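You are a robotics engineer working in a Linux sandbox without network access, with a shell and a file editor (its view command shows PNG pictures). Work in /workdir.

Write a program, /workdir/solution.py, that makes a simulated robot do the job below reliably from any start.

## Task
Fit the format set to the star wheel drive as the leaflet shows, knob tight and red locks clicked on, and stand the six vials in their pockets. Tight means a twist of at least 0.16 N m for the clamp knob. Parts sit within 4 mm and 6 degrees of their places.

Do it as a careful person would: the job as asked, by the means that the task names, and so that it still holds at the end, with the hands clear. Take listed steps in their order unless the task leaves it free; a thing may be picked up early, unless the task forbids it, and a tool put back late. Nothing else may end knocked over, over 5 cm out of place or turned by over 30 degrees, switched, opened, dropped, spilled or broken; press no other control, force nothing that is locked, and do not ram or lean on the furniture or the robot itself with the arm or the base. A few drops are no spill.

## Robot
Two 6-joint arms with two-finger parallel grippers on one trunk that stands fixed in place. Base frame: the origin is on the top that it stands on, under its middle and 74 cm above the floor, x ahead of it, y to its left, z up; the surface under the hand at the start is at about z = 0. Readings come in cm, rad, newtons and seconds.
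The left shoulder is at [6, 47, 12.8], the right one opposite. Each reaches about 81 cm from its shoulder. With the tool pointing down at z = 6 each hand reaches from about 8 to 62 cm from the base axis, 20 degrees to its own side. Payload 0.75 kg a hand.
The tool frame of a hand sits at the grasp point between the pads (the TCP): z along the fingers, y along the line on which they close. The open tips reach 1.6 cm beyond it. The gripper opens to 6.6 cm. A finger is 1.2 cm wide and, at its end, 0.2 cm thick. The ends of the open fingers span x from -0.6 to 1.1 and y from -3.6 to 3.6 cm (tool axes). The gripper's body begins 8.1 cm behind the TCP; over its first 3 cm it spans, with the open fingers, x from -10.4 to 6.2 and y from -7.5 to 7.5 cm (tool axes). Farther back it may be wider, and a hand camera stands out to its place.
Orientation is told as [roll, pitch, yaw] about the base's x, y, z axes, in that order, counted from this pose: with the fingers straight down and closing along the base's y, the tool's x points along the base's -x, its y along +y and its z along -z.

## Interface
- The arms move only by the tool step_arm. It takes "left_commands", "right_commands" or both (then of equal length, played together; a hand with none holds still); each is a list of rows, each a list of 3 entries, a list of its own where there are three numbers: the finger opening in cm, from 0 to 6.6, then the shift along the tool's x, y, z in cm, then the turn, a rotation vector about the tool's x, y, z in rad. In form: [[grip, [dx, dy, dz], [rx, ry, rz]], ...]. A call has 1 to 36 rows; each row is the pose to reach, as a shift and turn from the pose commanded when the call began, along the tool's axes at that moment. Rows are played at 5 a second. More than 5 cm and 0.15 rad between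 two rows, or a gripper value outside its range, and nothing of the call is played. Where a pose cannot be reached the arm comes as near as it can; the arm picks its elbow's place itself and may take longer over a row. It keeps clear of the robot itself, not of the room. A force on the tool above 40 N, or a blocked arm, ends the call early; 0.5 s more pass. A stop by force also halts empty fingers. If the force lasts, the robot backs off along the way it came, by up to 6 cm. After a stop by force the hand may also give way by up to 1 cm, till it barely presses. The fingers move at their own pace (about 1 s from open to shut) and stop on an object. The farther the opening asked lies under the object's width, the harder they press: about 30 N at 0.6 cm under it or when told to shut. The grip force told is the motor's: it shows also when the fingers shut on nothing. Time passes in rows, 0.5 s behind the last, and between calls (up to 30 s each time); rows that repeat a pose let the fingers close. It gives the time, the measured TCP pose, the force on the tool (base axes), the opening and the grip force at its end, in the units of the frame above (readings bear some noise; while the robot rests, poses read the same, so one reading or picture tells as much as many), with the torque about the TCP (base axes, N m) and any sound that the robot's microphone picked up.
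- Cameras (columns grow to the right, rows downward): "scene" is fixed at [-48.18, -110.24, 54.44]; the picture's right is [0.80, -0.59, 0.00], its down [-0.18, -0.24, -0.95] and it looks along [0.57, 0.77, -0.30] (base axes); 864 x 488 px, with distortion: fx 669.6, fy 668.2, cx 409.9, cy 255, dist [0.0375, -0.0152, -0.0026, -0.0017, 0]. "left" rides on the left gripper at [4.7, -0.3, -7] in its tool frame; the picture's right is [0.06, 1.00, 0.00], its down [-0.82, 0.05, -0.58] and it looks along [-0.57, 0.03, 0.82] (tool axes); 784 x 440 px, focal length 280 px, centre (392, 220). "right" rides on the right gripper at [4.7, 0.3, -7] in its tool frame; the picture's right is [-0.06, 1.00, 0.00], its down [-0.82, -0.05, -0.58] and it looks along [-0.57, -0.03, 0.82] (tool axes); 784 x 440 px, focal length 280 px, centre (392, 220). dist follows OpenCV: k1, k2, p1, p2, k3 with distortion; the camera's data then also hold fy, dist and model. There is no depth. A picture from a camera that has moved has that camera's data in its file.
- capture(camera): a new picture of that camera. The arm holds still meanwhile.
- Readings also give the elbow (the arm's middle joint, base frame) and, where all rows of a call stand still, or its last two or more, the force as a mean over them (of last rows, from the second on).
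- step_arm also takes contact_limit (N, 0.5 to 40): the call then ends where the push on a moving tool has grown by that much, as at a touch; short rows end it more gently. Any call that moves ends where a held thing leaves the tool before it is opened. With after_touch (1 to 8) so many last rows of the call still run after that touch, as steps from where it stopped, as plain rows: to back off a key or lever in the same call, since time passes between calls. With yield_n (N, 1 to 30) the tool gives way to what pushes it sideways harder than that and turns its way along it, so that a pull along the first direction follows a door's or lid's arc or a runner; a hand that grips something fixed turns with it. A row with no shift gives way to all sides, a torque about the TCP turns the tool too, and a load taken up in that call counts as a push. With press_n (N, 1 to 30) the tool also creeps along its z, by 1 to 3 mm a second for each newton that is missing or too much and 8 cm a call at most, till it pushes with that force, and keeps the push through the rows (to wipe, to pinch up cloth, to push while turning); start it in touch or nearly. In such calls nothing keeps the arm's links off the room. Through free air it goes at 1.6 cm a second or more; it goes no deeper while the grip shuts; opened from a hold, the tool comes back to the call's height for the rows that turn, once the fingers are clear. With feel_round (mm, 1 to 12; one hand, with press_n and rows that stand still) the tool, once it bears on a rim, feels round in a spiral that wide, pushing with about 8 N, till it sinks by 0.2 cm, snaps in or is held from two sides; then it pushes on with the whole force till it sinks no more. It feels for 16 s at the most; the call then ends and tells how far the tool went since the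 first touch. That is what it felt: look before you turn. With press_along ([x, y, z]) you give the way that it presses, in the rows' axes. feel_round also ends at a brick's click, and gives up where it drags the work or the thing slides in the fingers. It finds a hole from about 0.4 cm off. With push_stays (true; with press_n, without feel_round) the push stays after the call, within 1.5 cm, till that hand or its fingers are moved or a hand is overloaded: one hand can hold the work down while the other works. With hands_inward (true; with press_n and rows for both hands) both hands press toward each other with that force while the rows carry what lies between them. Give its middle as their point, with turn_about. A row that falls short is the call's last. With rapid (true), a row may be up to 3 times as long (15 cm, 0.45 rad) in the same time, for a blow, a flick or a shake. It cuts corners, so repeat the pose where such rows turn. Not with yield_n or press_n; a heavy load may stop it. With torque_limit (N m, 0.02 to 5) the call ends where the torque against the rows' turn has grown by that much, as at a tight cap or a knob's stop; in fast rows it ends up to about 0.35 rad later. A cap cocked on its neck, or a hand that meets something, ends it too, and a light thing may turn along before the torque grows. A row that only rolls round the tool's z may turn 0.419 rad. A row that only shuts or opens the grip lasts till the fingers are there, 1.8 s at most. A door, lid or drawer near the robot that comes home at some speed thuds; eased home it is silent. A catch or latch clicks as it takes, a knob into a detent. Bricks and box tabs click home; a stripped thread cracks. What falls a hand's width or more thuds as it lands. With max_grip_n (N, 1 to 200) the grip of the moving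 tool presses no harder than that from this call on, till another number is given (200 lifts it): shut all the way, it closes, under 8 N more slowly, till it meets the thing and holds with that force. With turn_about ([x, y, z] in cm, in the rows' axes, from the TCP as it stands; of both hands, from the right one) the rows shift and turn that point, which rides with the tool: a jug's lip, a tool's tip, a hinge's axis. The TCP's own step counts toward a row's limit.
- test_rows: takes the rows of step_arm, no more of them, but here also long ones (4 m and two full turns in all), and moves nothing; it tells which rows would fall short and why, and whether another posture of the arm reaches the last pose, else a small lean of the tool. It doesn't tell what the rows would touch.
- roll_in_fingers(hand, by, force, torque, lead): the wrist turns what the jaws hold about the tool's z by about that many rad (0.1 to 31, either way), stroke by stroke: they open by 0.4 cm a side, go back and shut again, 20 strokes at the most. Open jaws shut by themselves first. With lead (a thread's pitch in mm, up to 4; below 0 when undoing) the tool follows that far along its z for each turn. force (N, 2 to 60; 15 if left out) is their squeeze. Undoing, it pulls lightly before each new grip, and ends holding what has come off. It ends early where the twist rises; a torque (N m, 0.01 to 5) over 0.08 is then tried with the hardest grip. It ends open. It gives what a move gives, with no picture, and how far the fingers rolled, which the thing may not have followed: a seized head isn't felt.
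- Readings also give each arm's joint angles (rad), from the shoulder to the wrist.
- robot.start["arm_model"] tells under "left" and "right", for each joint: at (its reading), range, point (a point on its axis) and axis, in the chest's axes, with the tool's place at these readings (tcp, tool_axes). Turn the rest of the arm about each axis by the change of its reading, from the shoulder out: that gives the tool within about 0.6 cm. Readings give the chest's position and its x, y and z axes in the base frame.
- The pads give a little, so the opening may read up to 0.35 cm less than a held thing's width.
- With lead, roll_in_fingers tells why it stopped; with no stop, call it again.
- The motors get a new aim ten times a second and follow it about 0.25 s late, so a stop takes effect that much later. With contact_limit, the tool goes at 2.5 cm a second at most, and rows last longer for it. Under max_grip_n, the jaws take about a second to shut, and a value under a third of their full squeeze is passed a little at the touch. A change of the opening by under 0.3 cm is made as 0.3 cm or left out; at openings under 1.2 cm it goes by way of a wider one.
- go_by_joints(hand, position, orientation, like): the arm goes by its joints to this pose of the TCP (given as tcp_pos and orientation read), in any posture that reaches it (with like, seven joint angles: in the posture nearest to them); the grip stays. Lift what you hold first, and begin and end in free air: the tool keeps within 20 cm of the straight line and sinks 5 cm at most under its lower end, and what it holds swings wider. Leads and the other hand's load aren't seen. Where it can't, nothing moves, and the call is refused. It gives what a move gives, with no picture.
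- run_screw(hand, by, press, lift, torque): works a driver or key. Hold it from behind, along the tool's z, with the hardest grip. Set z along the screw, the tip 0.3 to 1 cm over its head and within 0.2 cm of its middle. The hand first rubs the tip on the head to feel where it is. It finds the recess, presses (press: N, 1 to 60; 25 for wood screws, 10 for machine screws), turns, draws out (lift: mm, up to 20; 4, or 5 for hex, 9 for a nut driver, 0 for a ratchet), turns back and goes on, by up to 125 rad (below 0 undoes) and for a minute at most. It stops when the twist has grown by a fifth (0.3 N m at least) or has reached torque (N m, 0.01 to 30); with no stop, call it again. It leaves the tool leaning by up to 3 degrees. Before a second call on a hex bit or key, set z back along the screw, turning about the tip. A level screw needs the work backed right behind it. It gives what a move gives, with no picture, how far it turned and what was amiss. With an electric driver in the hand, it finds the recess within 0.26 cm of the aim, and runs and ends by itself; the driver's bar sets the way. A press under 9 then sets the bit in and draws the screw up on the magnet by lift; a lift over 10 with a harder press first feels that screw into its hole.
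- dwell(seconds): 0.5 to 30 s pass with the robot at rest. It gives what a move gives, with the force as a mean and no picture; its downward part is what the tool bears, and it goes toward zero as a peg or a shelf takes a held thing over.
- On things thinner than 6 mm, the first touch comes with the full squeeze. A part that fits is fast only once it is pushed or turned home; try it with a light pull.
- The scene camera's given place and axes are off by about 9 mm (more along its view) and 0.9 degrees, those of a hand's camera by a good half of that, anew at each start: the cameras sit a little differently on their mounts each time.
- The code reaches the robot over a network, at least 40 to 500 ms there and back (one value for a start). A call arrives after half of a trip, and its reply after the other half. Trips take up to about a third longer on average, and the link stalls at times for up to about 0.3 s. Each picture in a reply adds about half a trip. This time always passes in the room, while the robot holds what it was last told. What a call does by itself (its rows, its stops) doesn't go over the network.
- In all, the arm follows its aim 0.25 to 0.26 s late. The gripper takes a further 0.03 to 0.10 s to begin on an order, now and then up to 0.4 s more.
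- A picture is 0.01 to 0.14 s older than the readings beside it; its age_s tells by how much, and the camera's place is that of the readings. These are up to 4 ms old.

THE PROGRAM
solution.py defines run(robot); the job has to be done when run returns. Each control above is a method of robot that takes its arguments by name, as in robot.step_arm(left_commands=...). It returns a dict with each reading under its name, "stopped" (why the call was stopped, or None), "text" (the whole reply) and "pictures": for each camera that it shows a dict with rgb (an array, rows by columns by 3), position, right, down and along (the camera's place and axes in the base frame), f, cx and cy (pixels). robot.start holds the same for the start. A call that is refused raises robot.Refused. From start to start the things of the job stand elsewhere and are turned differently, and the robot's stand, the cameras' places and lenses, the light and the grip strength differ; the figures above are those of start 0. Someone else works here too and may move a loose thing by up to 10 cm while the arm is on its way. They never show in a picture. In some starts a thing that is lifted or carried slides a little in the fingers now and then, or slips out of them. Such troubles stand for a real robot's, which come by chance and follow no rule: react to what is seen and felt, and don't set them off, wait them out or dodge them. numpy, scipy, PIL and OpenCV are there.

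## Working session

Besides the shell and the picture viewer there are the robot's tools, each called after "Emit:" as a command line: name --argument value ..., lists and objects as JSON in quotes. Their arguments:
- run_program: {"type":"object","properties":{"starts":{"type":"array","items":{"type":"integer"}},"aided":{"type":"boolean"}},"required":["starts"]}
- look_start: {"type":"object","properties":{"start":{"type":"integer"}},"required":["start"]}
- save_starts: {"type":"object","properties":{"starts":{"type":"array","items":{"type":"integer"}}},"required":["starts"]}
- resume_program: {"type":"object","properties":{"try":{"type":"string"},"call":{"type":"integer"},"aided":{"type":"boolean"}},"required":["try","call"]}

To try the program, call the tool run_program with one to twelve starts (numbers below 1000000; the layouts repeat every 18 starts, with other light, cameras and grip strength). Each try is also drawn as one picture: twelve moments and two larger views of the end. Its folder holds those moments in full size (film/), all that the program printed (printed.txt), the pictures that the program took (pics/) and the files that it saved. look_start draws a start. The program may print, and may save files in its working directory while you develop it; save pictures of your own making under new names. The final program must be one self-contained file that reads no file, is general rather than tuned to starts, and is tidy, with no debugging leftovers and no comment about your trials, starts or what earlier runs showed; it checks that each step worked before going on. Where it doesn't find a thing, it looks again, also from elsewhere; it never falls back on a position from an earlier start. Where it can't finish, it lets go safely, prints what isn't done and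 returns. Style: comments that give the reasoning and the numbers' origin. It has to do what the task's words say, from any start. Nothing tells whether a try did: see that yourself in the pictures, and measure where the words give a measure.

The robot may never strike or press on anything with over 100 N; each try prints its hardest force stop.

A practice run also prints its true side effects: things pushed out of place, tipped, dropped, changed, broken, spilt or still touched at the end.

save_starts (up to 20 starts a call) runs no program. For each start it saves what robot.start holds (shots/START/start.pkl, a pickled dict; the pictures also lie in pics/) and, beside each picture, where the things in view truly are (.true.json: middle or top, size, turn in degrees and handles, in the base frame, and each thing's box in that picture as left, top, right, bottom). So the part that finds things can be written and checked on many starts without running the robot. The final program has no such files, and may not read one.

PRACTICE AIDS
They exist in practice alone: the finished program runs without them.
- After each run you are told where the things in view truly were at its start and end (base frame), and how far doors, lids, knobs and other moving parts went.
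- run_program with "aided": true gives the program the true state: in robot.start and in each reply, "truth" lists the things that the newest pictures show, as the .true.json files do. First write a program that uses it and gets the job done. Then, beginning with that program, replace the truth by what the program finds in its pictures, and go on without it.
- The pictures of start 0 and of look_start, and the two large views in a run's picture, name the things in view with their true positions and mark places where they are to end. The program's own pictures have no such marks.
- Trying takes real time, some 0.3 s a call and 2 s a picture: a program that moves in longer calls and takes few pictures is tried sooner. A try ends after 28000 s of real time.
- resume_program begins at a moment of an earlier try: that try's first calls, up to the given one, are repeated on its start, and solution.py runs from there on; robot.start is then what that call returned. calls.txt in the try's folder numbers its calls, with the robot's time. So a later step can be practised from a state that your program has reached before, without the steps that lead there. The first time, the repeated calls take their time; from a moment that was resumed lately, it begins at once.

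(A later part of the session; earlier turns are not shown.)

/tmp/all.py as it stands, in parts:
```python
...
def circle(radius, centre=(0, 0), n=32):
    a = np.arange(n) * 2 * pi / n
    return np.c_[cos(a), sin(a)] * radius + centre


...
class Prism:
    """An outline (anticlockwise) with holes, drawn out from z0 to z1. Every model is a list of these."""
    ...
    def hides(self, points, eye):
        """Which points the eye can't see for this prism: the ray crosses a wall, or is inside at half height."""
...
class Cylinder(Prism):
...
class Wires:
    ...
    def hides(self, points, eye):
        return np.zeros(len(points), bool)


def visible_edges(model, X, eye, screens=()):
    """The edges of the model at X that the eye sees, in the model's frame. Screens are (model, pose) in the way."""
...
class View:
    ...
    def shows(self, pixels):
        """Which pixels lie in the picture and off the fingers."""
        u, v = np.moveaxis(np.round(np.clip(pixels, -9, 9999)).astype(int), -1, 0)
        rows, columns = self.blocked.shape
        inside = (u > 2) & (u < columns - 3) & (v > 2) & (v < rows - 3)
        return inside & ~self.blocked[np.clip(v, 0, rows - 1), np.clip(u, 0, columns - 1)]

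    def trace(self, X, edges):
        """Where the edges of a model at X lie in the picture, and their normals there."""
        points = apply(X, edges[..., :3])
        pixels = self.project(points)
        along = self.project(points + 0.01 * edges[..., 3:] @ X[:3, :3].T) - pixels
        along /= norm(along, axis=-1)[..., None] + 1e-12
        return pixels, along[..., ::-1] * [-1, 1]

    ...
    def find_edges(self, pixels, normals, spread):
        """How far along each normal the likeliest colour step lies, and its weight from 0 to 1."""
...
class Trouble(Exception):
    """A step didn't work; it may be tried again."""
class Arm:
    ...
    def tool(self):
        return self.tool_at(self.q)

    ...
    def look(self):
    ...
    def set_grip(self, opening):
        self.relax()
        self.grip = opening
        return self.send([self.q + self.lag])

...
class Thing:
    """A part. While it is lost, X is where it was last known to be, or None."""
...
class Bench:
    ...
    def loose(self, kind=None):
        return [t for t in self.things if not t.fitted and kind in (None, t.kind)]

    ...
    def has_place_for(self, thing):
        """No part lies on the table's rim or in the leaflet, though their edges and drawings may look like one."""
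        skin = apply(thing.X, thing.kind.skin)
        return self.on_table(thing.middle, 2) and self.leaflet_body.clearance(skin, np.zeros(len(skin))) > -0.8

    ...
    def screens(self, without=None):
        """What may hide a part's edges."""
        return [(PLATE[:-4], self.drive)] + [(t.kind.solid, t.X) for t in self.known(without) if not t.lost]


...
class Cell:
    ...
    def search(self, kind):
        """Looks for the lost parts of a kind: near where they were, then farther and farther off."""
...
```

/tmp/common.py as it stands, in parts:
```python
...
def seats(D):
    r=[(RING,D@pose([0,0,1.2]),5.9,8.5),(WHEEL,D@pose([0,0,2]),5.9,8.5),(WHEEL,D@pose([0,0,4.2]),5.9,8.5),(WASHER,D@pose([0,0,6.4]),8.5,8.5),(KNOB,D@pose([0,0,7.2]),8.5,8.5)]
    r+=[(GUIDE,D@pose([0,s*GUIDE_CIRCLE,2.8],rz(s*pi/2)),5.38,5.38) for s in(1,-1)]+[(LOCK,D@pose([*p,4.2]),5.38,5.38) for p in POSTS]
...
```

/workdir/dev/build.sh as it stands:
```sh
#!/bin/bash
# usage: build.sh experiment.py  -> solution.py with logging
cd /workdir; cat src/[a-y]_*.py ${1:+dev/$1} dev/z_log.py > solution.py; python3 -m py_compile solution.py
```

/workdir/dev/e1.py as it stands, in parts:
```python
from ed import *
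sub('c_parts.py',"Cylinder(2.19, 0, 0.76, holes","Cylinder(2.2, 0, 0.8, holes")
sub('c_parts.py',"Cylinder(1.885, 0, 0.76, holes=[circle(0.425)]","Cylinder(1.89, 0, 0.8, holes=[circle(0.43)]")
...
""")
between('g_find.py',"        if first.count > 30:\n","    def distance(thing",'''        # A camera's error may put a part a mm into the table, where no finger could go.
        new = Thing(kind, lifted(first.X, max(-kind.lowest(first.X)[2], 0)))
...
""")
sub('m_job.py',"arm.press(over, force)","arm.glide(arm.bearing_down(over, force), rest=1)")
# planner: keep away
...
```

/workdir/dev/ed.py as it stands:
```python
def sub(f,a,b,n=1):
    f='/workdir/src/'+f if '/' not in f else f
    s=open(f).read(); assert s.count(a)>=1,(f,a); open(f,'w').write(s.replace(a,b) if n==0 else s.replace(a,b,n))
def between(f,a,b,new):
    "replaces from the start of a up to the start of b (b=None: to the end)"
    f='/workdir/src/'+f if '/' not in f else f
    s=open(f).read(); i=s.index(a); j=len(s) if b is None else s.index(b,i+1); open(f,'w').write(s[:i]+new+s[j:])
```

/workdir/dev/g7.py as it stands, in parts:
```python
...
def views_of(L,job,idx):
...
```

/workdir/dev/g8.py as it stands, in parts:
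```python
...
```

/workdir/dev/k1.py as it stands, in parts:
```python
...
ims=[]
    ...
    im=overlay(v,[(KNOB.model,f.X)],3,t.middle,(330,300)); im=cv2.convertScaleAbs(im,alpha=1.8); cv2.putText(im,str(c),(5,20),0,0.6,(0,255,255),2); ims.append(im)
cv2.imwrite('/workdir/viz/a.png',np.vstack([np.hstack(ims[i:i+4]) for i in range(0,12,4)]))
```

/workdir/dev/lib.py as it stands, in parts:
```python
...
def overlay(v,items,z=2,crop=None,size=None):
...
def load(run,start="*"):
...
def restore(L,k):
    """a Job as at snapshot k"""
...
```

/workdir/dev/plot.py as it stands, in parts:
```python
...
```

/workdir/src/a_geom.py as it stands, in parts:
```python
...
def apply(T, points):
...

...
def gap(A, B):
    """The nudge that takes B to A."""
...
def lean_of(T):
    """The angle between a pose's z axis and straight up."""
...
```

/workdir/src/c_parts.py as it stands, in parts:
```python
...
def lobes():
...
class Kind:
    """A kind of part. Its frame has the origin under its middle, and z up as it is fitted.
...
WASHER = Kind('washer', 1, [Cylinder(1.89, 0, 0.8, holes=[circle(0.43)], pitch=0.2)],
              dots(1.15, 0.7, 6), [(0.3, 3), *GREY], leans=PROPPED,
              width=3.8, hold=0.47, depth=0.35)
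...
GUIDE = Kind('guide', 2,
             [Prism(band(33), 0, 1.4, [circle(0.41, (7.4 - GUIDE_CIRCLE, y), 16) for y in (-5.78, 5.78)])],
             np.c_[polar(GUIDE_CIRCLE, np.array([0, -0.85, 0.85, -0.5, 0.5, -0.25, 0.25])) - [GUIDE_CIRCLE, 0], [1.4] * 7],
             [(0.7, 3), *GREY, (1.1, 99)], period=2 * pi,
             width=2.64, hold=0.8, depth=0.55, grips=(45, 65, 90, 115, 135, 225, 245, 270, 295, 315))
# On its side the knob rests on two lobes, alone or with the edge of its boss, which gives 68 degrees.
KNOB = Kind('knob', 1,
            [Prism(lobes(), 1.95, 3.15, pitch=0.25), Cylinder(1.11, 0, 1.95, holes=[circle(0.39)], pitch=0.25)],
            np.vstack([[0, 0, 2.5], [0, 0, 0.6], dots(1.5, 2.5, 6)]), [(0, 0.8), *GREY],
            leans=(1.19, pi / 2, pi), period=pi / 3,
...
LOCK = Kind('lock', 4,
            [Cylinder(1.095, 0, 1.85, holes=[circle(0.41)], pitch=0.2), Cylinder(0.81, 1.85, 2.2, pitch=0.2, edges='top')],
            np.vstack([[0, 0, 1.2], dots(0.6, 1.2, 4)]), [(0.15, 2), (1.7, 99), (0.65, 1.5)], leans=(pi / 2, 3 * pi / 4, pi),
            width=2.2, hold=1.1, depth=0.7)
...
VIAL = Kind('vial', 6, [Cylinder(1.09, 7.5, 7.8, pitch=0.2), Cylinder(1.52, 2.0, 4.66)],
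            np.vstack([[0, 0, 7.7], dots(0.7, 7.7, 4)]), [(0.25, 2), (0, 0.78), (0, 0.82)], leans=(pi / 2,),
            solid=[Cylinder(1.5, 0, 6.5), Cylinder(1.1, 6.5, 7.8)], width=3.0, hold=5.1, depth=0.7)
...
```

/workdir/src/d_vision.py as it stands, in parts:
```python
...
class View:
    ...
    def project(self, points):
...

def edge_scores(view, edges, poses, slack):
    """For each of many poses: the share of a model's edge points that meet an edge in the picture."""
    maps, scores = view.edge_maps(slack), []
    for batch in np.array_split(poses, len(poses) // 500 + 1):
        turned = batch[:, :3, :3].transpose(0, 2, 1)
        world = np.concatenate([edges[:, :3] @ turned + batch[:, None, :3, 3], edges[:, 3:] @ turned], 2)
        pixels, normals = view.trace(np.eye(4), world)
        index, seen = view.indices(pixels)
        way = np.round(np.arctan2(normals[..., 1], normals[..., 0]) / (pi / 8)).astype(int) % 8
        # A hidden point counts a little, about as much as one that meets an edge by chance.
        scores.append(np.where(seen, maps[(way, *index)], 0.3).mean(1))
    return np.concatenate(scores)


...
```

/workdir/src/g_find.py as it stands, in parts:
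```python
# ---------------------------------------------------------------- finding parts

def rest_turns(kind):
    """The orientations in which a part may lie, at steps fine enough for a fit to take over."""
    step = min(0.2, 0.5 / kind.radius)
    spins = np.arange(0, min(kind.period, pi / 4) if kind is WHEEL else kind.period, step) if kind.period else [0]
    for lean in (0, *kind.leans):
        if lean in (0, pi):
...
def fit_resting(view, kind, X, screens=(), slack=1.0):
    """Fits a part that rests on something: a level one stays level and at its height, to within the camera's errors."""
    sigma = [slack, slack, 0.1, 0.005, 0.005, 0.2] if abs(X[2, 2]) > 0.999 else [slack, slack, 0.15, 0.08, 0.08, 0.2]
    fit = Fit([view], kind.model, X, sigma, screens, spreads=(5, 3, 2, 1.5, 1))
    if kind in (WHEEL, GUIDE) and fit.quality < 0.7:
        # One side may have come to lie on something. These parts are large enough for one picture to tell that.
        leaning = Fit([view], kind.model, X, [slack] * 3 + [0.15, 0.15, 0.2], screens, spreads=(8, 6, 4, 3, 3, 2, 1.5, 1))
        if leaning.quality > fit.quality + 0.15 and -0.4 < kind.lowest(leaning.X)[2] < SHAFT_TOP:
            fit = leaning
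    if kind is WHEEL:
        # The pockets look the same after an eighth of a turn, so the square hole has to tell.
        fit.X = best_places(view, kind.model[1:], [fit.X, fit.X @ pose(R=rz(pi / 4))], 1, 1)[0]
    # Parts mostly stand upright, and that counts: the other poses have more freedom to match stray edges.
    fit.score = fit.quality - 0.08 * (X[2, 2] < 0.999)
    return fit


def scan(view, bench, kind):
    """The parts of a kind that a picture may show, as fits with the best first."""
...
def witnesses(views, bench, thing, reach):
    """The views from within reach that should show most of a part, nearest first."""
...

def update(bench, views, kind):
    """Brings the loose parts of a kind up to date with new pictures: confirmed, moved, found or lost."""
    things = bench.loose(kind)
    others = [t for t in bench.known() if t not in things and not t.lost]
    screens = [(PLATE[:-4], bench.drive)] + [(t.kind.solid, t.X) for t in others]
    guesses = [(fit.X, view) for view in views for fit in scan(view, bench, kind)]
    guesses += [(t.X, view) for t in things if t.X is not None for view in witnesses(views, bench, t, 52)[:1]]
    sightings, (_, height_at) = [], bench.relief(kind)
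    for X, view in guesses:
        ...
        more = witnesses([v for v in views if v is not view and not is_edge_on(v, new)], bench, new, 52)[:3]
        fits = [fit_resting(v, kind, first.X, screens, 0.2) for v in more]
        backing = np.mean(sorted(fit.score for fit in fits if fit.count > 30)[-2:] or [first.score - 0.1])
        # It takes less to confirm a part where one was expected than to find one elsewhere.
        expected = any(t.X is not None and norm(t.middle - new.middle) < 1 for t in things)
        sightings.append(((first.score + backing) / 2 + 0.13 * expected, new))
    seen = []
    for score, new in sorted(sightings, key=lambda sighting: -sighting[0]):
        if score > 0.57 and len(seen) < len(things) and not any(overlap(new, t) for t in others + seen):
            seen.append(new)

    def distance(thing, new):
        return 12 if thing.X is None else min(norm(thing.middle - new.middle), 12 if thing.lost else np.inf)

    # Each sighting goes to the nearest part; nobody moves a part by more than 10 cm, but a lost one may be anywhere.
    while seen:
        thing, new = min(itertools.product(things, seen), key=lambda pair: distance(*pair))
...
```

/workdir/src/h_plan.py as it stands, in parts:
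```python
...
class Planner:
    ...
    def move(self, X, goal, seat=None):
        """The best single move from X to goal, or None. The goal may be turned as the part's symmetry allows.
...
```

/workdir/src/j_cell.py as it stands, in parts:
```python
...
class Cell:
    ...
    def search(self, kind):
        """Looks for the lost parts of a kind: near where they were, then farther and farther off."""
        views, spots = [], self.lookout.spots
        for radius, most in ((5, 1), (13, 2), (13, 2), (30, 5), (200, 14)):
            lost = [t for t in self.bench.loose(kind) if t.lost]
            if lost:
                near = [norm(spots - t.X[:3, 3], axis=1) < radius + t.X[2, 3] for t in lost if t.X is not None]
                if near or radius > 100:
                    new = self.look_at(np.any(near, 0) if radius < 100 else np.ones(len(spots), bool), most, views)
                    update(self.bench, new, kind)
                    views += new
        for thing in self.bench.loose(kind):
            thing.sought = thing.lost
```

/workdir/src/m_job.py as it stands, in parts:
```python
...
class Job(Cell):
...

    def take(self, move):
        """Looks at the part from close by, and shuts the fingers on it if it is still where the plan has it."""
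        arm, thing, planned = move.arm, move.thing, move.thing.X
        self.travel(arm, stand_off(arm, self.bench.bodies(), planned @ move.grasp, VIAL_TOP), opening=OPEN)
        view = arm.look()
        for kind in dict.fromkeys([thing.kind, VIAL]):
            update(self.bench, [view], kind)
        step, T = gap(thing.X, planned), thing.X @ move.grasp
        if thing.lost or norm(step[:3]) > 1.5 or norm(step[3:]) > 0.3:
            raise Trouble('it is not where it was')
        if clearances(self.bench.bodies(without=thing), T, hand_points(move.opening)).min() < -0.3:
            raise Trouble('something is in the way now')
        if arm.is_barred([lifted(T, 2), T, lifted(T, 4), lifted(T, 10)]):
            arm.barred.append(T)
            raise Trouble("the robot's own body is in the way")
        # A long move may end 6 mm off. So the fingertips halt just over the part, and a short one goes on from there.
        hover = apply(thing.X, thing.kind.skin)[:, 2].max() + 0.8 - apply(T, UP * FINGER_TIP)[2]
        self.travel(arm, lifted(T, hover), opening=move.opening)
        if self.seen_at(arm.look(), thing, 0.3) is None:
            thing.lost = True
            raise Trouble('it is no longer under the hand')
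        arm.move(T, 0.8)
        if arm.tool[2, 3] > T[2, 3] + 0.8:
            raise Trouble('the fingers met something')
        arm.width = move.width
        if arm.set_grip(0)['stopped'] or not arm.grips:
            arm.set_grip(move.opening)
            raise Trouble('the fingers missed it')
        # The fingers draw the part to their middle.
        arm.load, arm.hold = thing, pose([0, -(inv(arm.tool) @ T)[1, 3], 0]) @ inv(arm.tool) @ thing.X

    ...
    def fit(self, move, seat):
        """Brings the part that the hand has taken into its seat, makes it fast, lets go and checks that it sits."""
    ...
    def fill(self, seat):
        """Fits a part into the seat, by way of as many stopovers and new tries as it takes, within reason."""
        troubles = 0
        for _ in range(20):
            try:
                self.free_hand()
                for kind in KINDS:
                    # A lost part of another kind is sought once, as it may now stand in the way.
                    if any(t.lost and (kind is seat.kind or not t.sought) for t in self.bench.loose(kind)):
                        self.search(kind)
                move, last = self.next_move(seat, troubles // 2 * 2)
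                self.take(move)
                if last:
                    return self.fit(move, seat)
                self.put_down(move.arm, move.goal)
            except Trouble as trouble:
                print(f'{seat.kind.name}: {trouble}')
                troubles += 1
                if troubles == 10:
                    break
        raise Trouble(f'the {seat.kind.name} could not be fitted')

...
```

```bash
cd /workdir/dev && cat g7.py | head -20; python3 - <<'E'
from ed import *
sub('c_parts.py','''KNOB = Kind('knob', 1,
            [Prism(lobes(), 1.95, 3.15, pitch=0.25), Cylinder(1.11, 0, 1.95, holes=[circle(0.39)], pitch=0.25)],
''','''# The boss runs out into the head without an edge.
KNOB = Kind('knob', 1,
            [Prism(lobes(), 1.95, 3.15, pitch=0.25),
             Cylinder(1.11, 0, 1.95, holes=[circle(0.39)], pitch=0.25, edges='bottom sides')],
''')
E
cat > k3.py <<'E'
"""true and false knob fits: quality and outline share"""
from lib import *
from g7 import views_of
import sys
cv2.setNumThreads(1)
def outline_share(view, model, X, screens=()):
    edges = visible_edges(model, X, view.eye, screens)
    local = apply(inv(X), view.eye)
    for prism in model:
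        edges = edges[~prism.hides(edges[:, :3], 2 * edges[:, :3] - local)]
    pixels, normals = view.trace(X, edges); k = view.shows(pixels)
    if not k.any(): return 0
    shift, weight = view.find_edges(pixels[k], normals[k], 1)
    return np.mean(weight * np.exp(-0.5 * (shift / 0.7) ** 2))
rows=[]
_fr=fit_resting; ALL=[]
def fit_resting(*a,**k):
    f=_fr(*a,**k); ALL.append(f); return f
for a in sys.argv[2:]:
    run,st=a.split('_'); L=load(int(run),st); job=restore(L,0); b=job.bench
    end=L['snap'][5]['call'] if len(L['snap'])>5 else 10**6
    for i,m in enumerate(L['views']):
        if m['call']>end or m['opening']<6 or (i<16 and i%2): continue
        v=views_of(L,job,[i])[0]; T=[t for t in m['truth'] or [] if 'knob' in t['name']]
        if T and T[0]['centre'][2]>4: continue
        ALL.clear(); scan(v,b,KNOB)
        for f in ALL:
            if f.quality<0.4 or f.count<=30: continue
            t=Thing(KNOB,f.X)
            if not b.has_place_for(t): continue
            d=norm(t.middle-T[0]['centre']) if T else 99; lean=np.degrees(lean_of(f.X))
            rows.append((a,i,d,lean,T[0]['tilt'] if T else -1,f.quality,outline_share(v,KNOB.model,f.X),norm(v.eye-t.middle),*t.middle,f.count))
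    pickle.dump(rows,open('/tmp/k3_%s.pkl'%sys.argv[1],'wb')); print(a,len(rows),flush=True)
E
(python3 k3.py a 25_62 25_68 24_48 25_67 24_41 24_45 25_60 > /tmp/k3a.txt 2>&1 &  python3 k3.py b 24_50 24_44 25_66 22_13 24_46 25_61 25_70 > /tmp/k3b.txt 2>&1 ; wait); cat /tmp/k3?.txt
```

```text
from lib import *
import sys
def views_of(L,job,idx):
    out=[]
    for i in idx:
        v=getview(L,i); v.arm=job.arms[v.meta['hand']=='right']; v.q=v.meta['q']; v.opening=v.meta['opening']; v.i=i; out.append(v.arm.place(v))
    return out
if __name__=='__main__':
  for st,kind,p,first in (('23',WHEEL,[35,9.1,2.2],206),('28',GUIDE,[21.6,2.7,1.3],76),('33',LOCK,[16,-10.5,1.3],195)):
    L=load(23,st); job=restore(L,-1); b=job.bench; p=np.array(p)
    V=[v for v in views_of(L,job,range(first,len(L['views']))) if v.shows(v.project(p[None]))[0] and b.in_sight(p[None],v.eye)[0]][:9]
    for v in V:
        t0=time.time(); F=[f for f in scan(v,b,kind) if norm(Thing(kind,f.X).middle-p)<4]
        print(st,v.i,round(norm(v.eye-p)),'%.1fs'%(time.time()-t0),[(Thing(kind,f.X).middle.round(1).tolist(),round(lean_of(f.X)*57.3),round(f.quality,2),f.count) for f in F[:2]])
25_62 0
25_68 0
24_48 0
25_67 0
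24_41 0
24_45 0
25_60 0
24_50 0
24_44 0
25_66 0
22_13 0
24_46 0
25_61 0
25_70 0
```

```bash
cd /workdir/dev && sed -i 's/^for a in sys.argv\[2:\]:/import lib; lib.fit_resting=fit_resting\nfor a in sys.argv[2:]:/' k3.py && (python3 k3.py a 25_62 25_68 24_48 25_67 24_41 24_45 25_60 > /tmp/k3a.txt 2>&1 &  python3 k3.py b 24_50 24_44 25_66 22_13 24_46 25_61 25_70 > /tmp/k3b.txt 2>&1 ; wait); cat /tmp/k3?.txt | tr '\n' ' '; cat > k4.py <<'E'
import pickle,numpy as np,collections
R=pickle.load(open('/tmp/k3_a.pkl','rb'))+pickle.load(open('/tmp/k3_b.pkl','rb'))
true={}; false=[]; wrong=[]
for r in R:
    a,i,d,lean,tilt,q,o,dist=r[:8]
    if d<1.5 and abs(lean-tilt)<25:
        if (a,i) not in true or true[a,i][5]<q: true[a,i]=r
    elif d>3.5: false.append(r)
    else: wrong.append(r)
P=lambda x:np.percentile(x,[0,5,25,50,75,95,99,100]).round(2)
for name,S in [('true %d'%t,[r for r in true.values() if abs(r[4]-t)<30]) for t in (0,90,180)]+[('false up',[r for r in false if r[3]<1]),('false flip',[r for r in false if r[3]>179]),('false side',[r for r in false if 1<r[3]<179])]:
    q=np.array([r[5] for r in S]); o=np.array([r[6] for r in S]); print('%-11s %4d'%(name,len(S)),'q',P(q),'o',P(o),'mean',P((q+o)/2))
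for key,f in (('q',lambda r:r[5]),('o',lambda r:r[6]),('m',lambda r:(r[5]+r[6])/2)):
    pen=lambda r:f(r)-0.08*(r[3]>1)
    m=[pen(t)-max([pen(r) for r in wrong if r[:2]==k],default=0) for k,t in true.items()]
    print(key,'margin over wrong poses',P(m),sum(x<0 for x in m),len(m))
for r in sorted(false,key=lambda r:-(r[5]+r[6]))[:12]: print(r[:2],np.round(r[2:],2).tolist())
E
python3 k4.py
```

```text
25_62 96 25_68 172 24_48 247 25_67 311 24_41 391 24_45 484 25_60 570 24_50 60 24_44 146 25_66 202 22_13 290 24_46 403 25_61 457 25_70 522 true 0        59 q [0.41 0.68 0.74 0.78 0.83 0.9  0.91 0.91] o [0.3  0.75 0.8  0.84 0.91 0.93 0.96 0.97] mean [0.36 0.71 0.78 0.81 0.85 0.9  0.92 0.92]
true 90       18 q [0.5  0.51 0.65 0.69 0.71 0.81 0.81 0.81] o [0.52 0.57 0.78 0.82 0.84 0.9  0.9  0.9 ] mean [0.54 0.55 0.73 0.76 0.77 0.86 0.86 0.86]
true 180      29 q [0.53 0.54 0.63 0.68 0.71 0.77 0.79 0.8 ] o [0.72 0.74 0.82 0.85 0.91 0.95 0.95 0.95] mean [0.66 0.67 0.7  0.78 0.8  0.84 0.86 0.86]
false up      61 q [0.4  0.4  0.41 0.43 0.45 0.48 0.5  0.5 ] o [0.23 0.29 0.34 0.39 0.43 0.52 0.58 0.59] mean [0.32 0.35 0.38 0.42 0.43 0.5  0.52 0.52]
false flip    44 q [0.4  0.4  0.41 0.42 0.44 0.52 0.54 0.55] o [0.23 0.27 0.34 0.37 0.45 0.56 0.57 0.57] mean [0.32 0.34 0.38 0.4  0.44 0.54 0.55 0.55]
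false side   604 q [0.4  0.41 0.43 0.46 0.49 0.57 0.63 0.77] o [0.13 0.33 0.38 0.44 0.5  0.59 0.69 0.75] mean [0.28 0.37 0.41 0.44 0.49 0.58 0.65 0.75]
q margin over wrong poses [-0.12  0.06  0.22  0.41  0.75  0.88  0.91  0.91] 1 106
o margin over wrong poses [-0.15  0.23  0.35  0.5   0.79  0.91  0.93  0.97] 1 106
m margin over wrong poses [-0.14  0.18  0.29  0.44  0.78  0.89  0.91  0.92] 1 106
('25_62', 24) [25.49, 70.46, 180.0, 0.74, 0.75, 26.99, 44.67, 36.23, 2.68, 51.0]
('25_62', 24) [25.49, 70.46, 180.0, 0.74, 0.75, 26.99, 44.67, 36.23, 2.68, 51.0]
('22_13', 37) [43.8, 90.02, 0.0, 0.77, 0.71, 46.91, 37.61, -4.81, 3.14, 85.0]
('22_13', 37) [43.79, 89.55, 0.0, 0.76, 0.69, 46.94, 37.7, -4.82, 3.15, 95.0]
('25_68', 25) [17.46, 68.53, 180.0, 0.65, 0.71, 29.12, 38.02, 39.05, 2.63, 82.0]
('24_41', 33) [22.34, 67.83, 0.0, 0.63, 0.72, 21.9, 48.81, 19.18, 1.66, 32.0]
('25_66', 27) [21.17, 66.86, 68.0, 0.62, 0.68, 31.28, 50.96, 32.97, 2.77, 55.0]
('25_66', 27) [21.01, 66.89, 68.0, 0.59, 0.68, 30.75, 50.95, 34.65, 2.77, 94.0]
('22_13', 16) [90.93, 66.48, 0.0, 0.61, 0.66, 32.35, 18.11, -47.95, 1.69, 87.0]
('22_13', 35) [43.55, 90.91, 0.0, 0.65, 0.61, 38.46, 37.5, -4.52, 3.11, 94.0]
('25_66', 19) [51.14, 70.8, 68.0, 0.62, 0.61, 40.36, 52.56, -10.1, 1.6, 114.0]
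('22_13', 16) [89.76, 66.44, 0.0, 0.57, 0.66, 31.82, 18.12, -46.7, 1.7, 93.0]
```

```bash
cd /workdir/dev && python3 - <<'E'
from ed import *
sub('d_vision.py','''def edge_scores(view, edges, poses, slack):''','''def outline_quality(view, model, X, screens):
    """Like a fit's quality, but only of those edges behind which the model doesn't go on."""
    edges, eye = visible_edges(model, X, view.eye, screens), apply(inv(X), view.eye)
    for prism in model:
        edges = edges[~prism.hides(edges[:, :3], 2 * edges[:, :3] - eye)]
    pixels, normals = view.trace(X, edges)
    k = view.shows(pixels)
    if not k.any():
        return 0.0
    shift, weight = view.find_edges(pixels[k], normals[k], 1)
    return float(np.mean(weight * np.exp(-0.5 * (shift / 0.7) ** 2)))


def edge_scores(view, edges, poses, slack):''')
sub('g_find.py','''    # Parts mostly stand upright, and that counts: the other poses have more freedom to match stray edges.
    fit.score = fit.quality - 0.08 * (X[2, 2] < 0.999)
''','''    # The knob's inner edges are black on black, so it goes mainly by its outline.
    fit.score = (fit.quality + 2 * outline_quality(view, kind.model, fit.X, screens)) / 3 if kind is KNOB else fit.quality
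    # Parts mostly stand upright, and that counts: the other poses have more freedom to match stray edges.
    fit.score -= 0.08 * (X[2, 2] < 0.999)
''')
E
cat > k5.py <<'E'
"""scores of the true parts in near looks, by kind"""
from lib import *
from g7 import views_of
import sys,re
cv2.setNumThreads(1)
rows=[]
for d in sorted(glob.glob('/workdir/runs/02[245]_*'))[int(sys.argv[1])::2]:
    run,st=re.search(r'(\d+)_start(\d+)',d).groups()
    try: L=load(int(run),st)
    except Exception: continue
    if 'snap' not in L: continue
    for k,S in enumerate(L['snap']):
        job=restore(L,k); b=job.bench; kind=job.seats[k].kind
        end=L['snap'][k+1]['call'] if k+1<len(L['snap']) else 10**6
        for i,m in enumerate(L['views']):
            if S['call']<m['call']<=end and m['opening']>6:
                v=views_of(L,job,[i])[0]
                for t in b.loose(kind):
                    if t.X is not None and witnesses([v],b,t,23) and any(norm(np.array(u['centre'])-t.middle)<(2.5 if kind is GUIDE else 1.2) for u in m['truth'] or []):
                        f=fit_resting(v,kind,t.X,b.screens(without=t)); rows.append((kind.name,round(np.degrees(lean_of(t.X))/45),f.score,f.count,run,st,i,abs(v.project(t.middle)[0]-392)))
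                break
pickle.dump(rows,open('/tmp/k5_%s.pkl'%sys.argv[1],'wb'))
E
(python3 k5.py 0 & python3 k5.py 1; wait); python3 - <<'E'
import pickle,numpy as np
R=pickle.load(open('/tmp/k5_0.pkl','rb'))+pickle.load(open('/tmp/k5_1.pkl','rb'))
R=[r for r in R if r[7]<60]
for key in sorted({r[:2] for r in R}):
    S=sorted([r for r in R if r[:2]==key],key=lambda r:r[2]); print(key,len(S),np.percentile([r[2] for r in S],[0,5,25,50,100]).round(2),[(r[4],r[5],r[6],round(r[2],2),r[3]) for r in S[:3]])
E
python3 k1.py | cut -c1-200
```

```text
('bronze ring', 0) 4 [0.85 0.85 0.86 0.87 0.87] [('024', '41', 28, np.float64(0.85), 106), ('024', '36', 28, np.float64(0.87), 109), ('022', '16', 28, np.float64(0.87), 109)]
('bronze ring', 1) 1 [0.67 0.67 0.67 0.67 0.67] [('024', '51', 28, np.float64(0.67), 108)]
('guide', 0) 49 [0.8  0.84 0.87 0.89 0.95] [('025', '68', 62, np.float64(0.8), 158), ('024', '46', 62, np.float64(0.83), 171), ('022', '14', 65, np.float64(0.84), 137)]
('knob', 0) 18 [0.55 0.63 0.73 0.81 0.98] [('024', '41', 49, np.float64(0.55), 77), ('024', '39', 54, np.float64(0.64), 77), ('022', '17', 54, np.float64(0.66), 83)]
('knob', 1) 2 [0.69 0.69 0.69 0.7  0.71] [('025', '66', 51, np.float64(0.69), 103), ('024', '48', 51, np.float64(0.71), 103)]
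('knob', 4) 5 [0.59 0.6  0.63 0.65 0.71] [('022', '14', 51, np.float64(0.59), 127), ('025', '62', 51, np.float64(0.63), 133), ('024', '50', 53, np.float64(0.65), 134)]
('lock', 0) 99 [0.24 0.69 0.75 0.79 0.98] [('024', '44', 82, np.float64(0.24), 91), ('025', '61', 80, np.float64(0.27), 91), ('024', '48', 88, np.float64(0.3), 91)]
('lock', 4) 2 [0.48 0.48 0.5  0.52 0.57] [('022', '17', 90, np.float64(0.48), 89), ('025', '71', 91, np.float64(0.57), 89)]
('star wheel', 0) 54 [0.7  0.72 0.75 0.77 0.82] [('024', '51', 42, np.float64(0.7), 215), ('024', '36', 38, np.float64(0.7), 225), ('024', '44', 41, np.float64(0.7), 215)]
('vial', 0) 157 [0.48 0.66 0.72 0.76 0.83] [('022', '6', 105, np.float64(0.48), 71), ('025', '60', 120, np.float64(0.57), 91), ('025', '68', 101, np.float64(0.58), 98)]
('washer', 0) 26 [0.54 0.67 0.73 0.78 0.9 ] [('024', '39', 49, np.float64(0.54), 104), ('025', '70', 43, np.float64(0.67), 105), ('024', '40', 46, np.float64(0.69), 107)]
179 elev 27 dist 18 q 0.60 n 112 [-0.6 -0.9  1.   0.2 -0.  -0. ] wit 1 scan [(0.6, [20.6, 35.4, 1.7], 180)]
182 elev 75 dist 31 q 0.68 n 138 [-0.5 -2.1  0.3 -0.1  0.1 -0.5] wit 1 scan [(0.68, [20.6, 35.3, 1.6], 180)]
191 elev 33 dist 18 q 0.60 n 125 [-0.2  0.1  0.1  0.2 -0.   0.2] wit 1 scan [(0.6, [20.7, 35.5, 1.6], 180)]
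212 elev 75 dist 31 q 0.68 n 136 [-0.3 -1.7  0.3 -0.1  0.1  0. ] wit 1 scan [(0.68, [20.6, 35.4, 1.6], 180)]
214 elev 67 dist 19 q 0.56 n 129 [-1.3 -1.3  1.7  0.   0.2 -0.5] wit 1 scan [(0.56, [20.5, 35.4, 1.7], 180)]
222 elev 33 dist 18 q 0.60 n 123 [-0.3 -2.2  1.7 -0.1  0.1 -0.2] wit 1 scan [(0.6, [20.6, 35.3, 1.7], 180)]
228 elev 61 dist 34 q 0.67 n 128 [-0.9 -2.7 -0.3 -0.   0.1 -2.2] wit 1 scan [(0.67, [12.5, 31.4, 1.5], 180)]
230 elev 46 dist 41 q 0.69 n 126 [-1.1 -1.8 -0.4 -0.   0.1 -1.9] wit 1 scan [(0.68, [12.5, 31.4, 1.5], 180)]
232 elev 42 dist 41 q 0.69 n 131 [-0.9 -2.6 -0.4 -0.   0.1 -2.3] wit 1 scan [(0.69, [12.5, 31.4, 1.5], 180)]
235 elev 58 dist 35 q 0.65 n 120 [-1.5 -2.4 -0.1  0.   0.1 -2.1] wit 1 scan [(0.65, [12.4, 31.4, 1.6], 180)]
238 elev 47 dist 38 q 0.66 n 122 [-1.5 -3.1 -0.3 -0.1  0.  -1.8] wit 1 scan [(0.66, [12.4, 31.3, 1.5], 180)]
240 elev 56 dist 35 q 0.60 n 128 [-0.6 -1.7 -0.3  0.1 -0.  -1. ] wit 1 scan [(0.6, [12.5, 31.5, 1.5], 180)]
```

```bash
cd /workdir/dev && cat > k6.py <<'E'
from lib import *
from g7 import views_of
ims=[]
for run,st,i,kind in ((24,'41',49,KNOB),(24,'39',54,KNOB),(24,'39',49,WASHER),(22,'6',105,VIAL),(25,'60',120,VIAL),(24,'44',82,LOCK),(25,'61',80,LOCK),(24,'48',88,LOCK)):
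    L=load(run,st); m=L['views'][i]; k=max(k for k,S in enumerate(L['snap']) if S['call']<m['call']); job=restore(L,k); b=job.bench
    v=views_of(L,job,[i])[0]; t=min((t for t in b.loose(kind) if t.X is not None),key=lambda t:norm(v.project(t.middle)-[392,130]))
    f=fit_resting(v,kind,t.X,b.screens(without=t)); X=t.X; update(b,[v],kind)
    print(run,st,kind.name,'q %.2f s %.2f'%(f.quality,f.score),(gap(f.X,X)*[10,10,10,57,57,57]).round(1),'after',t.lost,(gap(t.X,X)*[10,10,10,57,57,57]).round(1))
    im=overlay(v,[(kind.model,f.X)],2.5,t.middle,(330,300)); cv2.putText(im,'%s %d'%(st,i),(5,20),0,0.6,(0,255,255),2); ims.append(im)
cv2.imwrite('/workdir/viz/a.png',np.vstack([np.hstack(ims[i:i+4]) for i in range(0,8,4)]))
E
python3 k6.py
```

```text
24 41 knob q 0.51 s 0.55 [-1.8 -2.3 -2.  -0.   0.  -0.5] after False [-3.6 -1.9  0.8 -0.  -0.  -0.4]
24 39 knob q 0.68 s 0.64 [ 0.2  1.2 -0.2 -0.  -0.   0.1] after False [ 0.2  1.2 -0.   0.  -0.   0.2]
24 39 washer q 0.54 s 0.54 [ 0.2 -0.4  0.5  0.  -0.   1. ] after False [ 0.2 -0.4  0.5  0.  -0.  -0. ]
22 6 vial q 0.65 s 0.65 [ 0.1  1.1 -0.4  0.3 -0.1  1.8] after False [ 0.4  1.3  0.1  0.5 -0.4 -0. ]
25 60 vial q 0.57 s 0.57 [ 0.4 -1.4 -0.4 -0.2  0.1  2.1] after False [ 0.4 -1.2  0.  -0.1  0.   0. ]
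24 44 lock q 0.24 s 0.24 [ 1.5  0.3 -0.3 -0.  -0.  -0. ] after False [ 1.2  2.8  1.   0.  -0.3 -0. ]
25 61 lock q 0.27 s 0.27 [ 0.7  1.6 -0.3 -0.  -0.  10. ] after False [-0.1  5.3  0.3  0.  -0.1 -0. ]
24 48 lock q 0.30 s 0.30 [  0.    1.4   0.6   0.    0.  -13.7] after False [-0.4  4.   0.   0.  -0.1 -0. ]
```

View /workdir/viz/a.png

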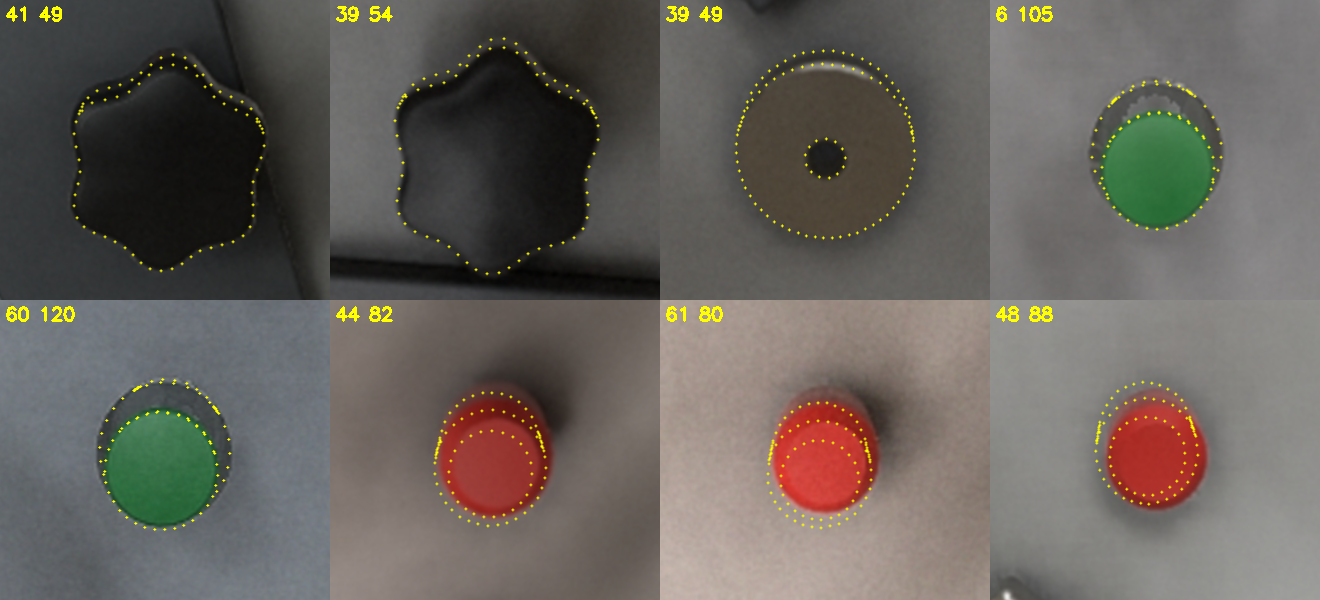

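```bash
cd /workdir/dev && python3 - <<'E'
from ed import *
sub('g_find.py','''# ---------------------------------------------------------------- finding parts

''','''# ---------------------------------------------------------------- finding parts

# Scores of a sighting. Stray edges seldom pass the first; a part that has little contrast may only pass the second.
SURE, LIKELY = 0.57, 0.48


''')
sub('g_find.py','def update(bench, views, kind):','def update(bench, views, kind, least=SURE):')
sub('g_find.py','if score > 0.57 and','if score > least and')
sub('j_cell.py','''        for thing in self.bench.loose(kind):
            thing.sought = thing.lost
''','''        # A part must be somewhere: if it has been sought in vain before, the likeliest sighting gets a close look.
        if any(t.lost and t.sought for t in self.bench.loose(kind)):
            update(self.bench, views, kind, LIKELY)
        for thing in self.bench.loose(kind):
            thing.sought = thing.lost
''')
sub('m_job.py','''    def take(self, move):
        """Looks at the part from close by, and shuts the fingers on it if it is still where the plan has it."""
''','''    def take(self, move, least):
        """Looks at the part from close by, and shuts the fingers on it if it is still where the plan has it.

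        least is the score that it must have in that picture.
        """
''')
sub('m_job.py','''        for kind in dict.fromkeys([thing.kind, VIAL]):
            update(self.bench, [view], kind)
''','''        update(self.bench, [view], thing.kind, least)
        if thing.kind is not VIAL:
            # Only a vial is tall enough to be knocked over, should it have been moved into the hand's way.
            update(self.bench, [view], VIAL)
''')
sub('m_job.py','''        if arm.tool[2, 3] > T[2, 3] + 0.8:
            raise Trouble('the fingers met something')
''','''        if arm.tool[2, 3] > T[2, 3] + 0.8:
            thing.lost = True
            raise Trouble('the fingers met something')
''')
sub('m_job.py','''            arm.set_grip(move.opening)
            raise Trouble('the fingers missed it')
''','''            arm.set_grip(move.opening)
            thing.lost = True
            raise Trouble('the fingers missed it')
''')
sub('m_job.py','self.take(move)','self.take(move, SURE if troubles < 2 else LIKELY)')
E
sed -n 22,75p x_job.py | cut -c1-170
```

```text
    snap(job); print('== %s call %d t%.0f' % (seat.kind.name, ROBOT.n, now())); return old(job, seat)
@traced(Job, 'search')
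def _(old, job, kind):
    n = ROBOT.caps; before = {t: t.X for t in job.bench.loose(kind) if t.lost}; old(job, kind)
    print(' search', kind.name, ROBOT.caps - n, 'pics', ['LOST' if t.lost else (V(t.middle), 'lean %.0f' % (57.3 * lean_of(t.X)), 'was', X is not None and V(X[:3, 3])) fo
@traced(Job, 'take')
def _(old, job, m):
    X = m.thing.X; n = ROBOT.n
    try: old(job, m)
    finally: print(' take c%d p%d %s %s tilt %.0f cost %.0f at %s to %s seen %s' % (n, ROBOT.caps, m.thing.kind.name[:5], m.arm.name[0], np.arccos(-m.grasp[2, 2]) * 57.3,
@traced(Job, 'check_hold')
def _(old, job, arm):
    H = arm.hold; n = len(LOG['fits'])
    try: return old(job, arm)
    finally: print('  hold p%d q%s' % (ROBOT.caps, ' '.join('%.2f' % f['q'] for f in LOG['fits'][n:n + 1] + sorted(LOG['fits'][n + 1:], key=lambda f: -f['q'])[:1])), V(ga
@traced(Job, 'aim')
def _(old, job, view, seat, goal):
    r = old(job, view, seat, goal); f = LOG['fits'][-1]; print('  aim q%.2f n%d' % (f['q'], f['n']), V((gap(r, goal) * MM)[[0, 1, 5]])); return r
TRACE = []
@traced(Job, 'descend')
def _(old, job, arm, seat, goal):
    TRACE.clear(); TRACE.append(goal); h = V(gap(arm.held, goal) * MM)
    try: return old(job, arm, seat, goal)
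    finally: print('  descend from', h, ' '.join(TRACE[1:]), 'end', V(gap(arm.held, goal) * MM)); TRACE.clear()
for name in ('sink', 'rub'):
    @traced(Arm, name)
    def _(old, arm, *a, name=name):
        r = old(arm, *a)
        if TRACE: TRACE.append('%s%.2f' % (name[0].upper() if name == 'rub' else '', arm.held[2, 3]) + (V(gap(arm.held, TRACE[0])[:2] * 10) if len(TRACE) == 1 or name == 
        return r
@traced(Job, 'click')
def _(old, job, arm, *a):
    n = ROBOT.n; r = old(job, arm, *a); print('  click', r, ROBOT.n - n, 'pushes', repr(arm.heard), 'z %.2f' % arm.held[2, 3]); return r
ROLLS = []
@traced(Arm, 'roll')
def _(old, arm, angle, *a, **k):
    r = old(arm, angle, *a, **k); ROLLS.append(('|' if angle < 0 else '%.2f%s@%.1f' % (arm.twist, 'S' * bool(r['stopped']), arm.q[5]))); return r
@traced(Job, 'screw')
def _(old, job, move, X):
    arm = move.arm; ROLLS.clear(); r = old(move, X); print('  screw', r, ' '.join(ROLLS), repr(arm.heard)); return r
@traced(Job, 'true_up')
def _(old, job, arm, goal):
    a = gap(arm.held, goal); n = ROBOT.n; old(arm, goal); print('  true', V(a[:3] * 10), ROBOT.n - n, V(gap(arm.held, goal)[:3] * 10))
@traced(Job, 'seen_at')
def _(old, job, view, thing, *a):
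    n = len(LOG['fits']); r = old(job, view, thing, *a); f = max(LOG['fits'][n:], key=lambda f: f['q'] * (f['n'] > 20))
    print('  %s p%d %s q%.2f n%d' % ('near' if a else 'seen', ROBOT.caps, 'MISSING' * (r is None), f['q'], f['n']), V(gap(f['X'], thing.X) * MM))
    return r
@traced(Job, 'finish')
def _(old, job):
    old(job); print('end t%.0f cpu%.0f' % (now(), time.process_time()), 'heard', [(i, c[2]['heard']) for i, c in enumerate(LOG['calls']) if c[2].get('heard')])
```

```bash
cd /workdir/dev && sed -i 's/^def _(old, job, m):/def _(old, job, m, *a):/; s/    try: old(job, m)$/    try: old(job, m, *a)/' x_job.py && ./build.sh x_job.py && (python3 g8.py 25_62 24_41 > /tmp/a.txt & python3 g8.py 25_66 22_13 > /tmp/b.txt; wait); cat /tmp/a.txt /tmp/b.txt
```

```text
25_62 st0.3 st0.2 gu0.2 gu0.1 br0.2 lo0.3 lo0.3 lo0.2 lo0.3 vi0.3 vi0.2 vi0.3 vi0.1 vi0.1 vi0.1 kn0.4 wa0.3 rss 218 cpu 151
24_41 st0.3 st0.4 gu0.4 gu0.2 br0.3 lo0.3 lo??[ 10. -32.   1.] lo0.0 lo0.6 vi0.3 vi0.3 vi0.3 vi0.3 vi0.5 vi0.4 kn0.5 wa0.5 rss 237 cpu 281
25_66 st0.2 st0.1 gu0.2 gu0.2 br0.1 lo0.3 lo0.2 lo0.2 lo0.2 vi0.3 vi0.2 vi0.1 vi0.1 vi0.1 vi0.1 kn0.6 wa0.3 rss 219 cpu 140
22_13 st0.2 st0.4 gu0.1 gu0.2 br0.6 lo0.2 lo0.2 lo0.0 lo0.5 vi0.3 vi0.2 vi0.1 vi0.2 vi0.3 viMISSING kn0.4 wa0.2 rss 240 cpu 271
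```

```bash
cd /workdir && head -1 runs/022_start13/out.txt; grep -E "search|take.*vial" runs/022_start13/out.txt | cut -c1-150; head -1 runs/024_start41/out.txt; grep -E "take.*lock" runs/024_start41/out.txt | cut -c1-110
```

```text
survey t167 cpu186 [38.1 -4.1 -0.3] missing ['vial']
 search vial 14 pics [('[43.8 -51.4 3.9]', 'lean 0', 'was', False)]
 take c460 p107 vial r tilt 20 cost 6 at [42.9 -21.7 0.0] to [42.7 0.4 1.2] seen [-1.8 1.3 -0.0 -0.2 0.1 -0.0] down [0.3 -1.2 -1.0] open 2.85
 take c483 p112 vial r tilt -40 cost 9 at [19.9 -36.2 0.0] to [38.1 2.3 1.2] seen [1.1 -2.5 0.0 0.0 -0.1 -0.0] down [0.2 1.5 1.4] open 2.83
 take c506 p117 vial r tilt -10 cost 8 at [42.4 -38.5 0.0] to [33.6 0.4 1.2] seen [0.0 0.8 0.6 0.5 -0.4 -0.0] down [-0.1 1.1 0.5] open 2.83
 take c531 p122 vial r tilt 10 cost 5 at [30.5 -51.2 0.0] to [42.6 -8.7 1.2] seen [-0.9 1.6 0.0 -0.2 -0.0 0.0] down [1.3 0.6 -0.0] open 2.85
 take c555 p127 vial r tilt 10 cost 5 at [42.1 -45.0 0.0] to [38.1 -10.5 1.2] seen [-0.7 -1.1 0.0 -0.1 0.0 0.0] down [0.2 0.2 -0.9] open 2.85
 take c578 p132 vial r tilt 10 cost 7 at [43.7 -51.3 0.0] to [33.5 -8.6 1.2] seen [-0.2 0.9 0.0 -0.0 0.0 0.0] down [-1.5 0.3 -0.7] open 2.83
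survey t176 cpu193 [28.3 -4.0 -0.2] missing []
 take c311 p72 lock l tilt -20 cost 7 at [14.5 33.2 0.0] to [34.1 3.4 4.2] seen [1.2 1.3 0.2 0.1 0.0 -0.0] dow
 take c333 p77 lock r tilt 0 cost 6 at [9.9 -32.3 0.0] to [22.5 3.4 4.2] seen [0.9 -1.7 0.4 -0.0 -0.1 0.0] dow
 take c355 p82 lock r tilt 0 cost 6 at [0.2 -14.7 0.0] to [22.5 -11.4 4.2] seen [2.9 -0.6 0.1 0.0 -0.1 -0.0] d
 take c376 p87 lock r tilt -20 cost 8 at [10.4 3.0 0.0] to [34.0 -11.4 4.2] seen [-2.8 -1.3 0.1 0.0 0.0 0.0] d
```

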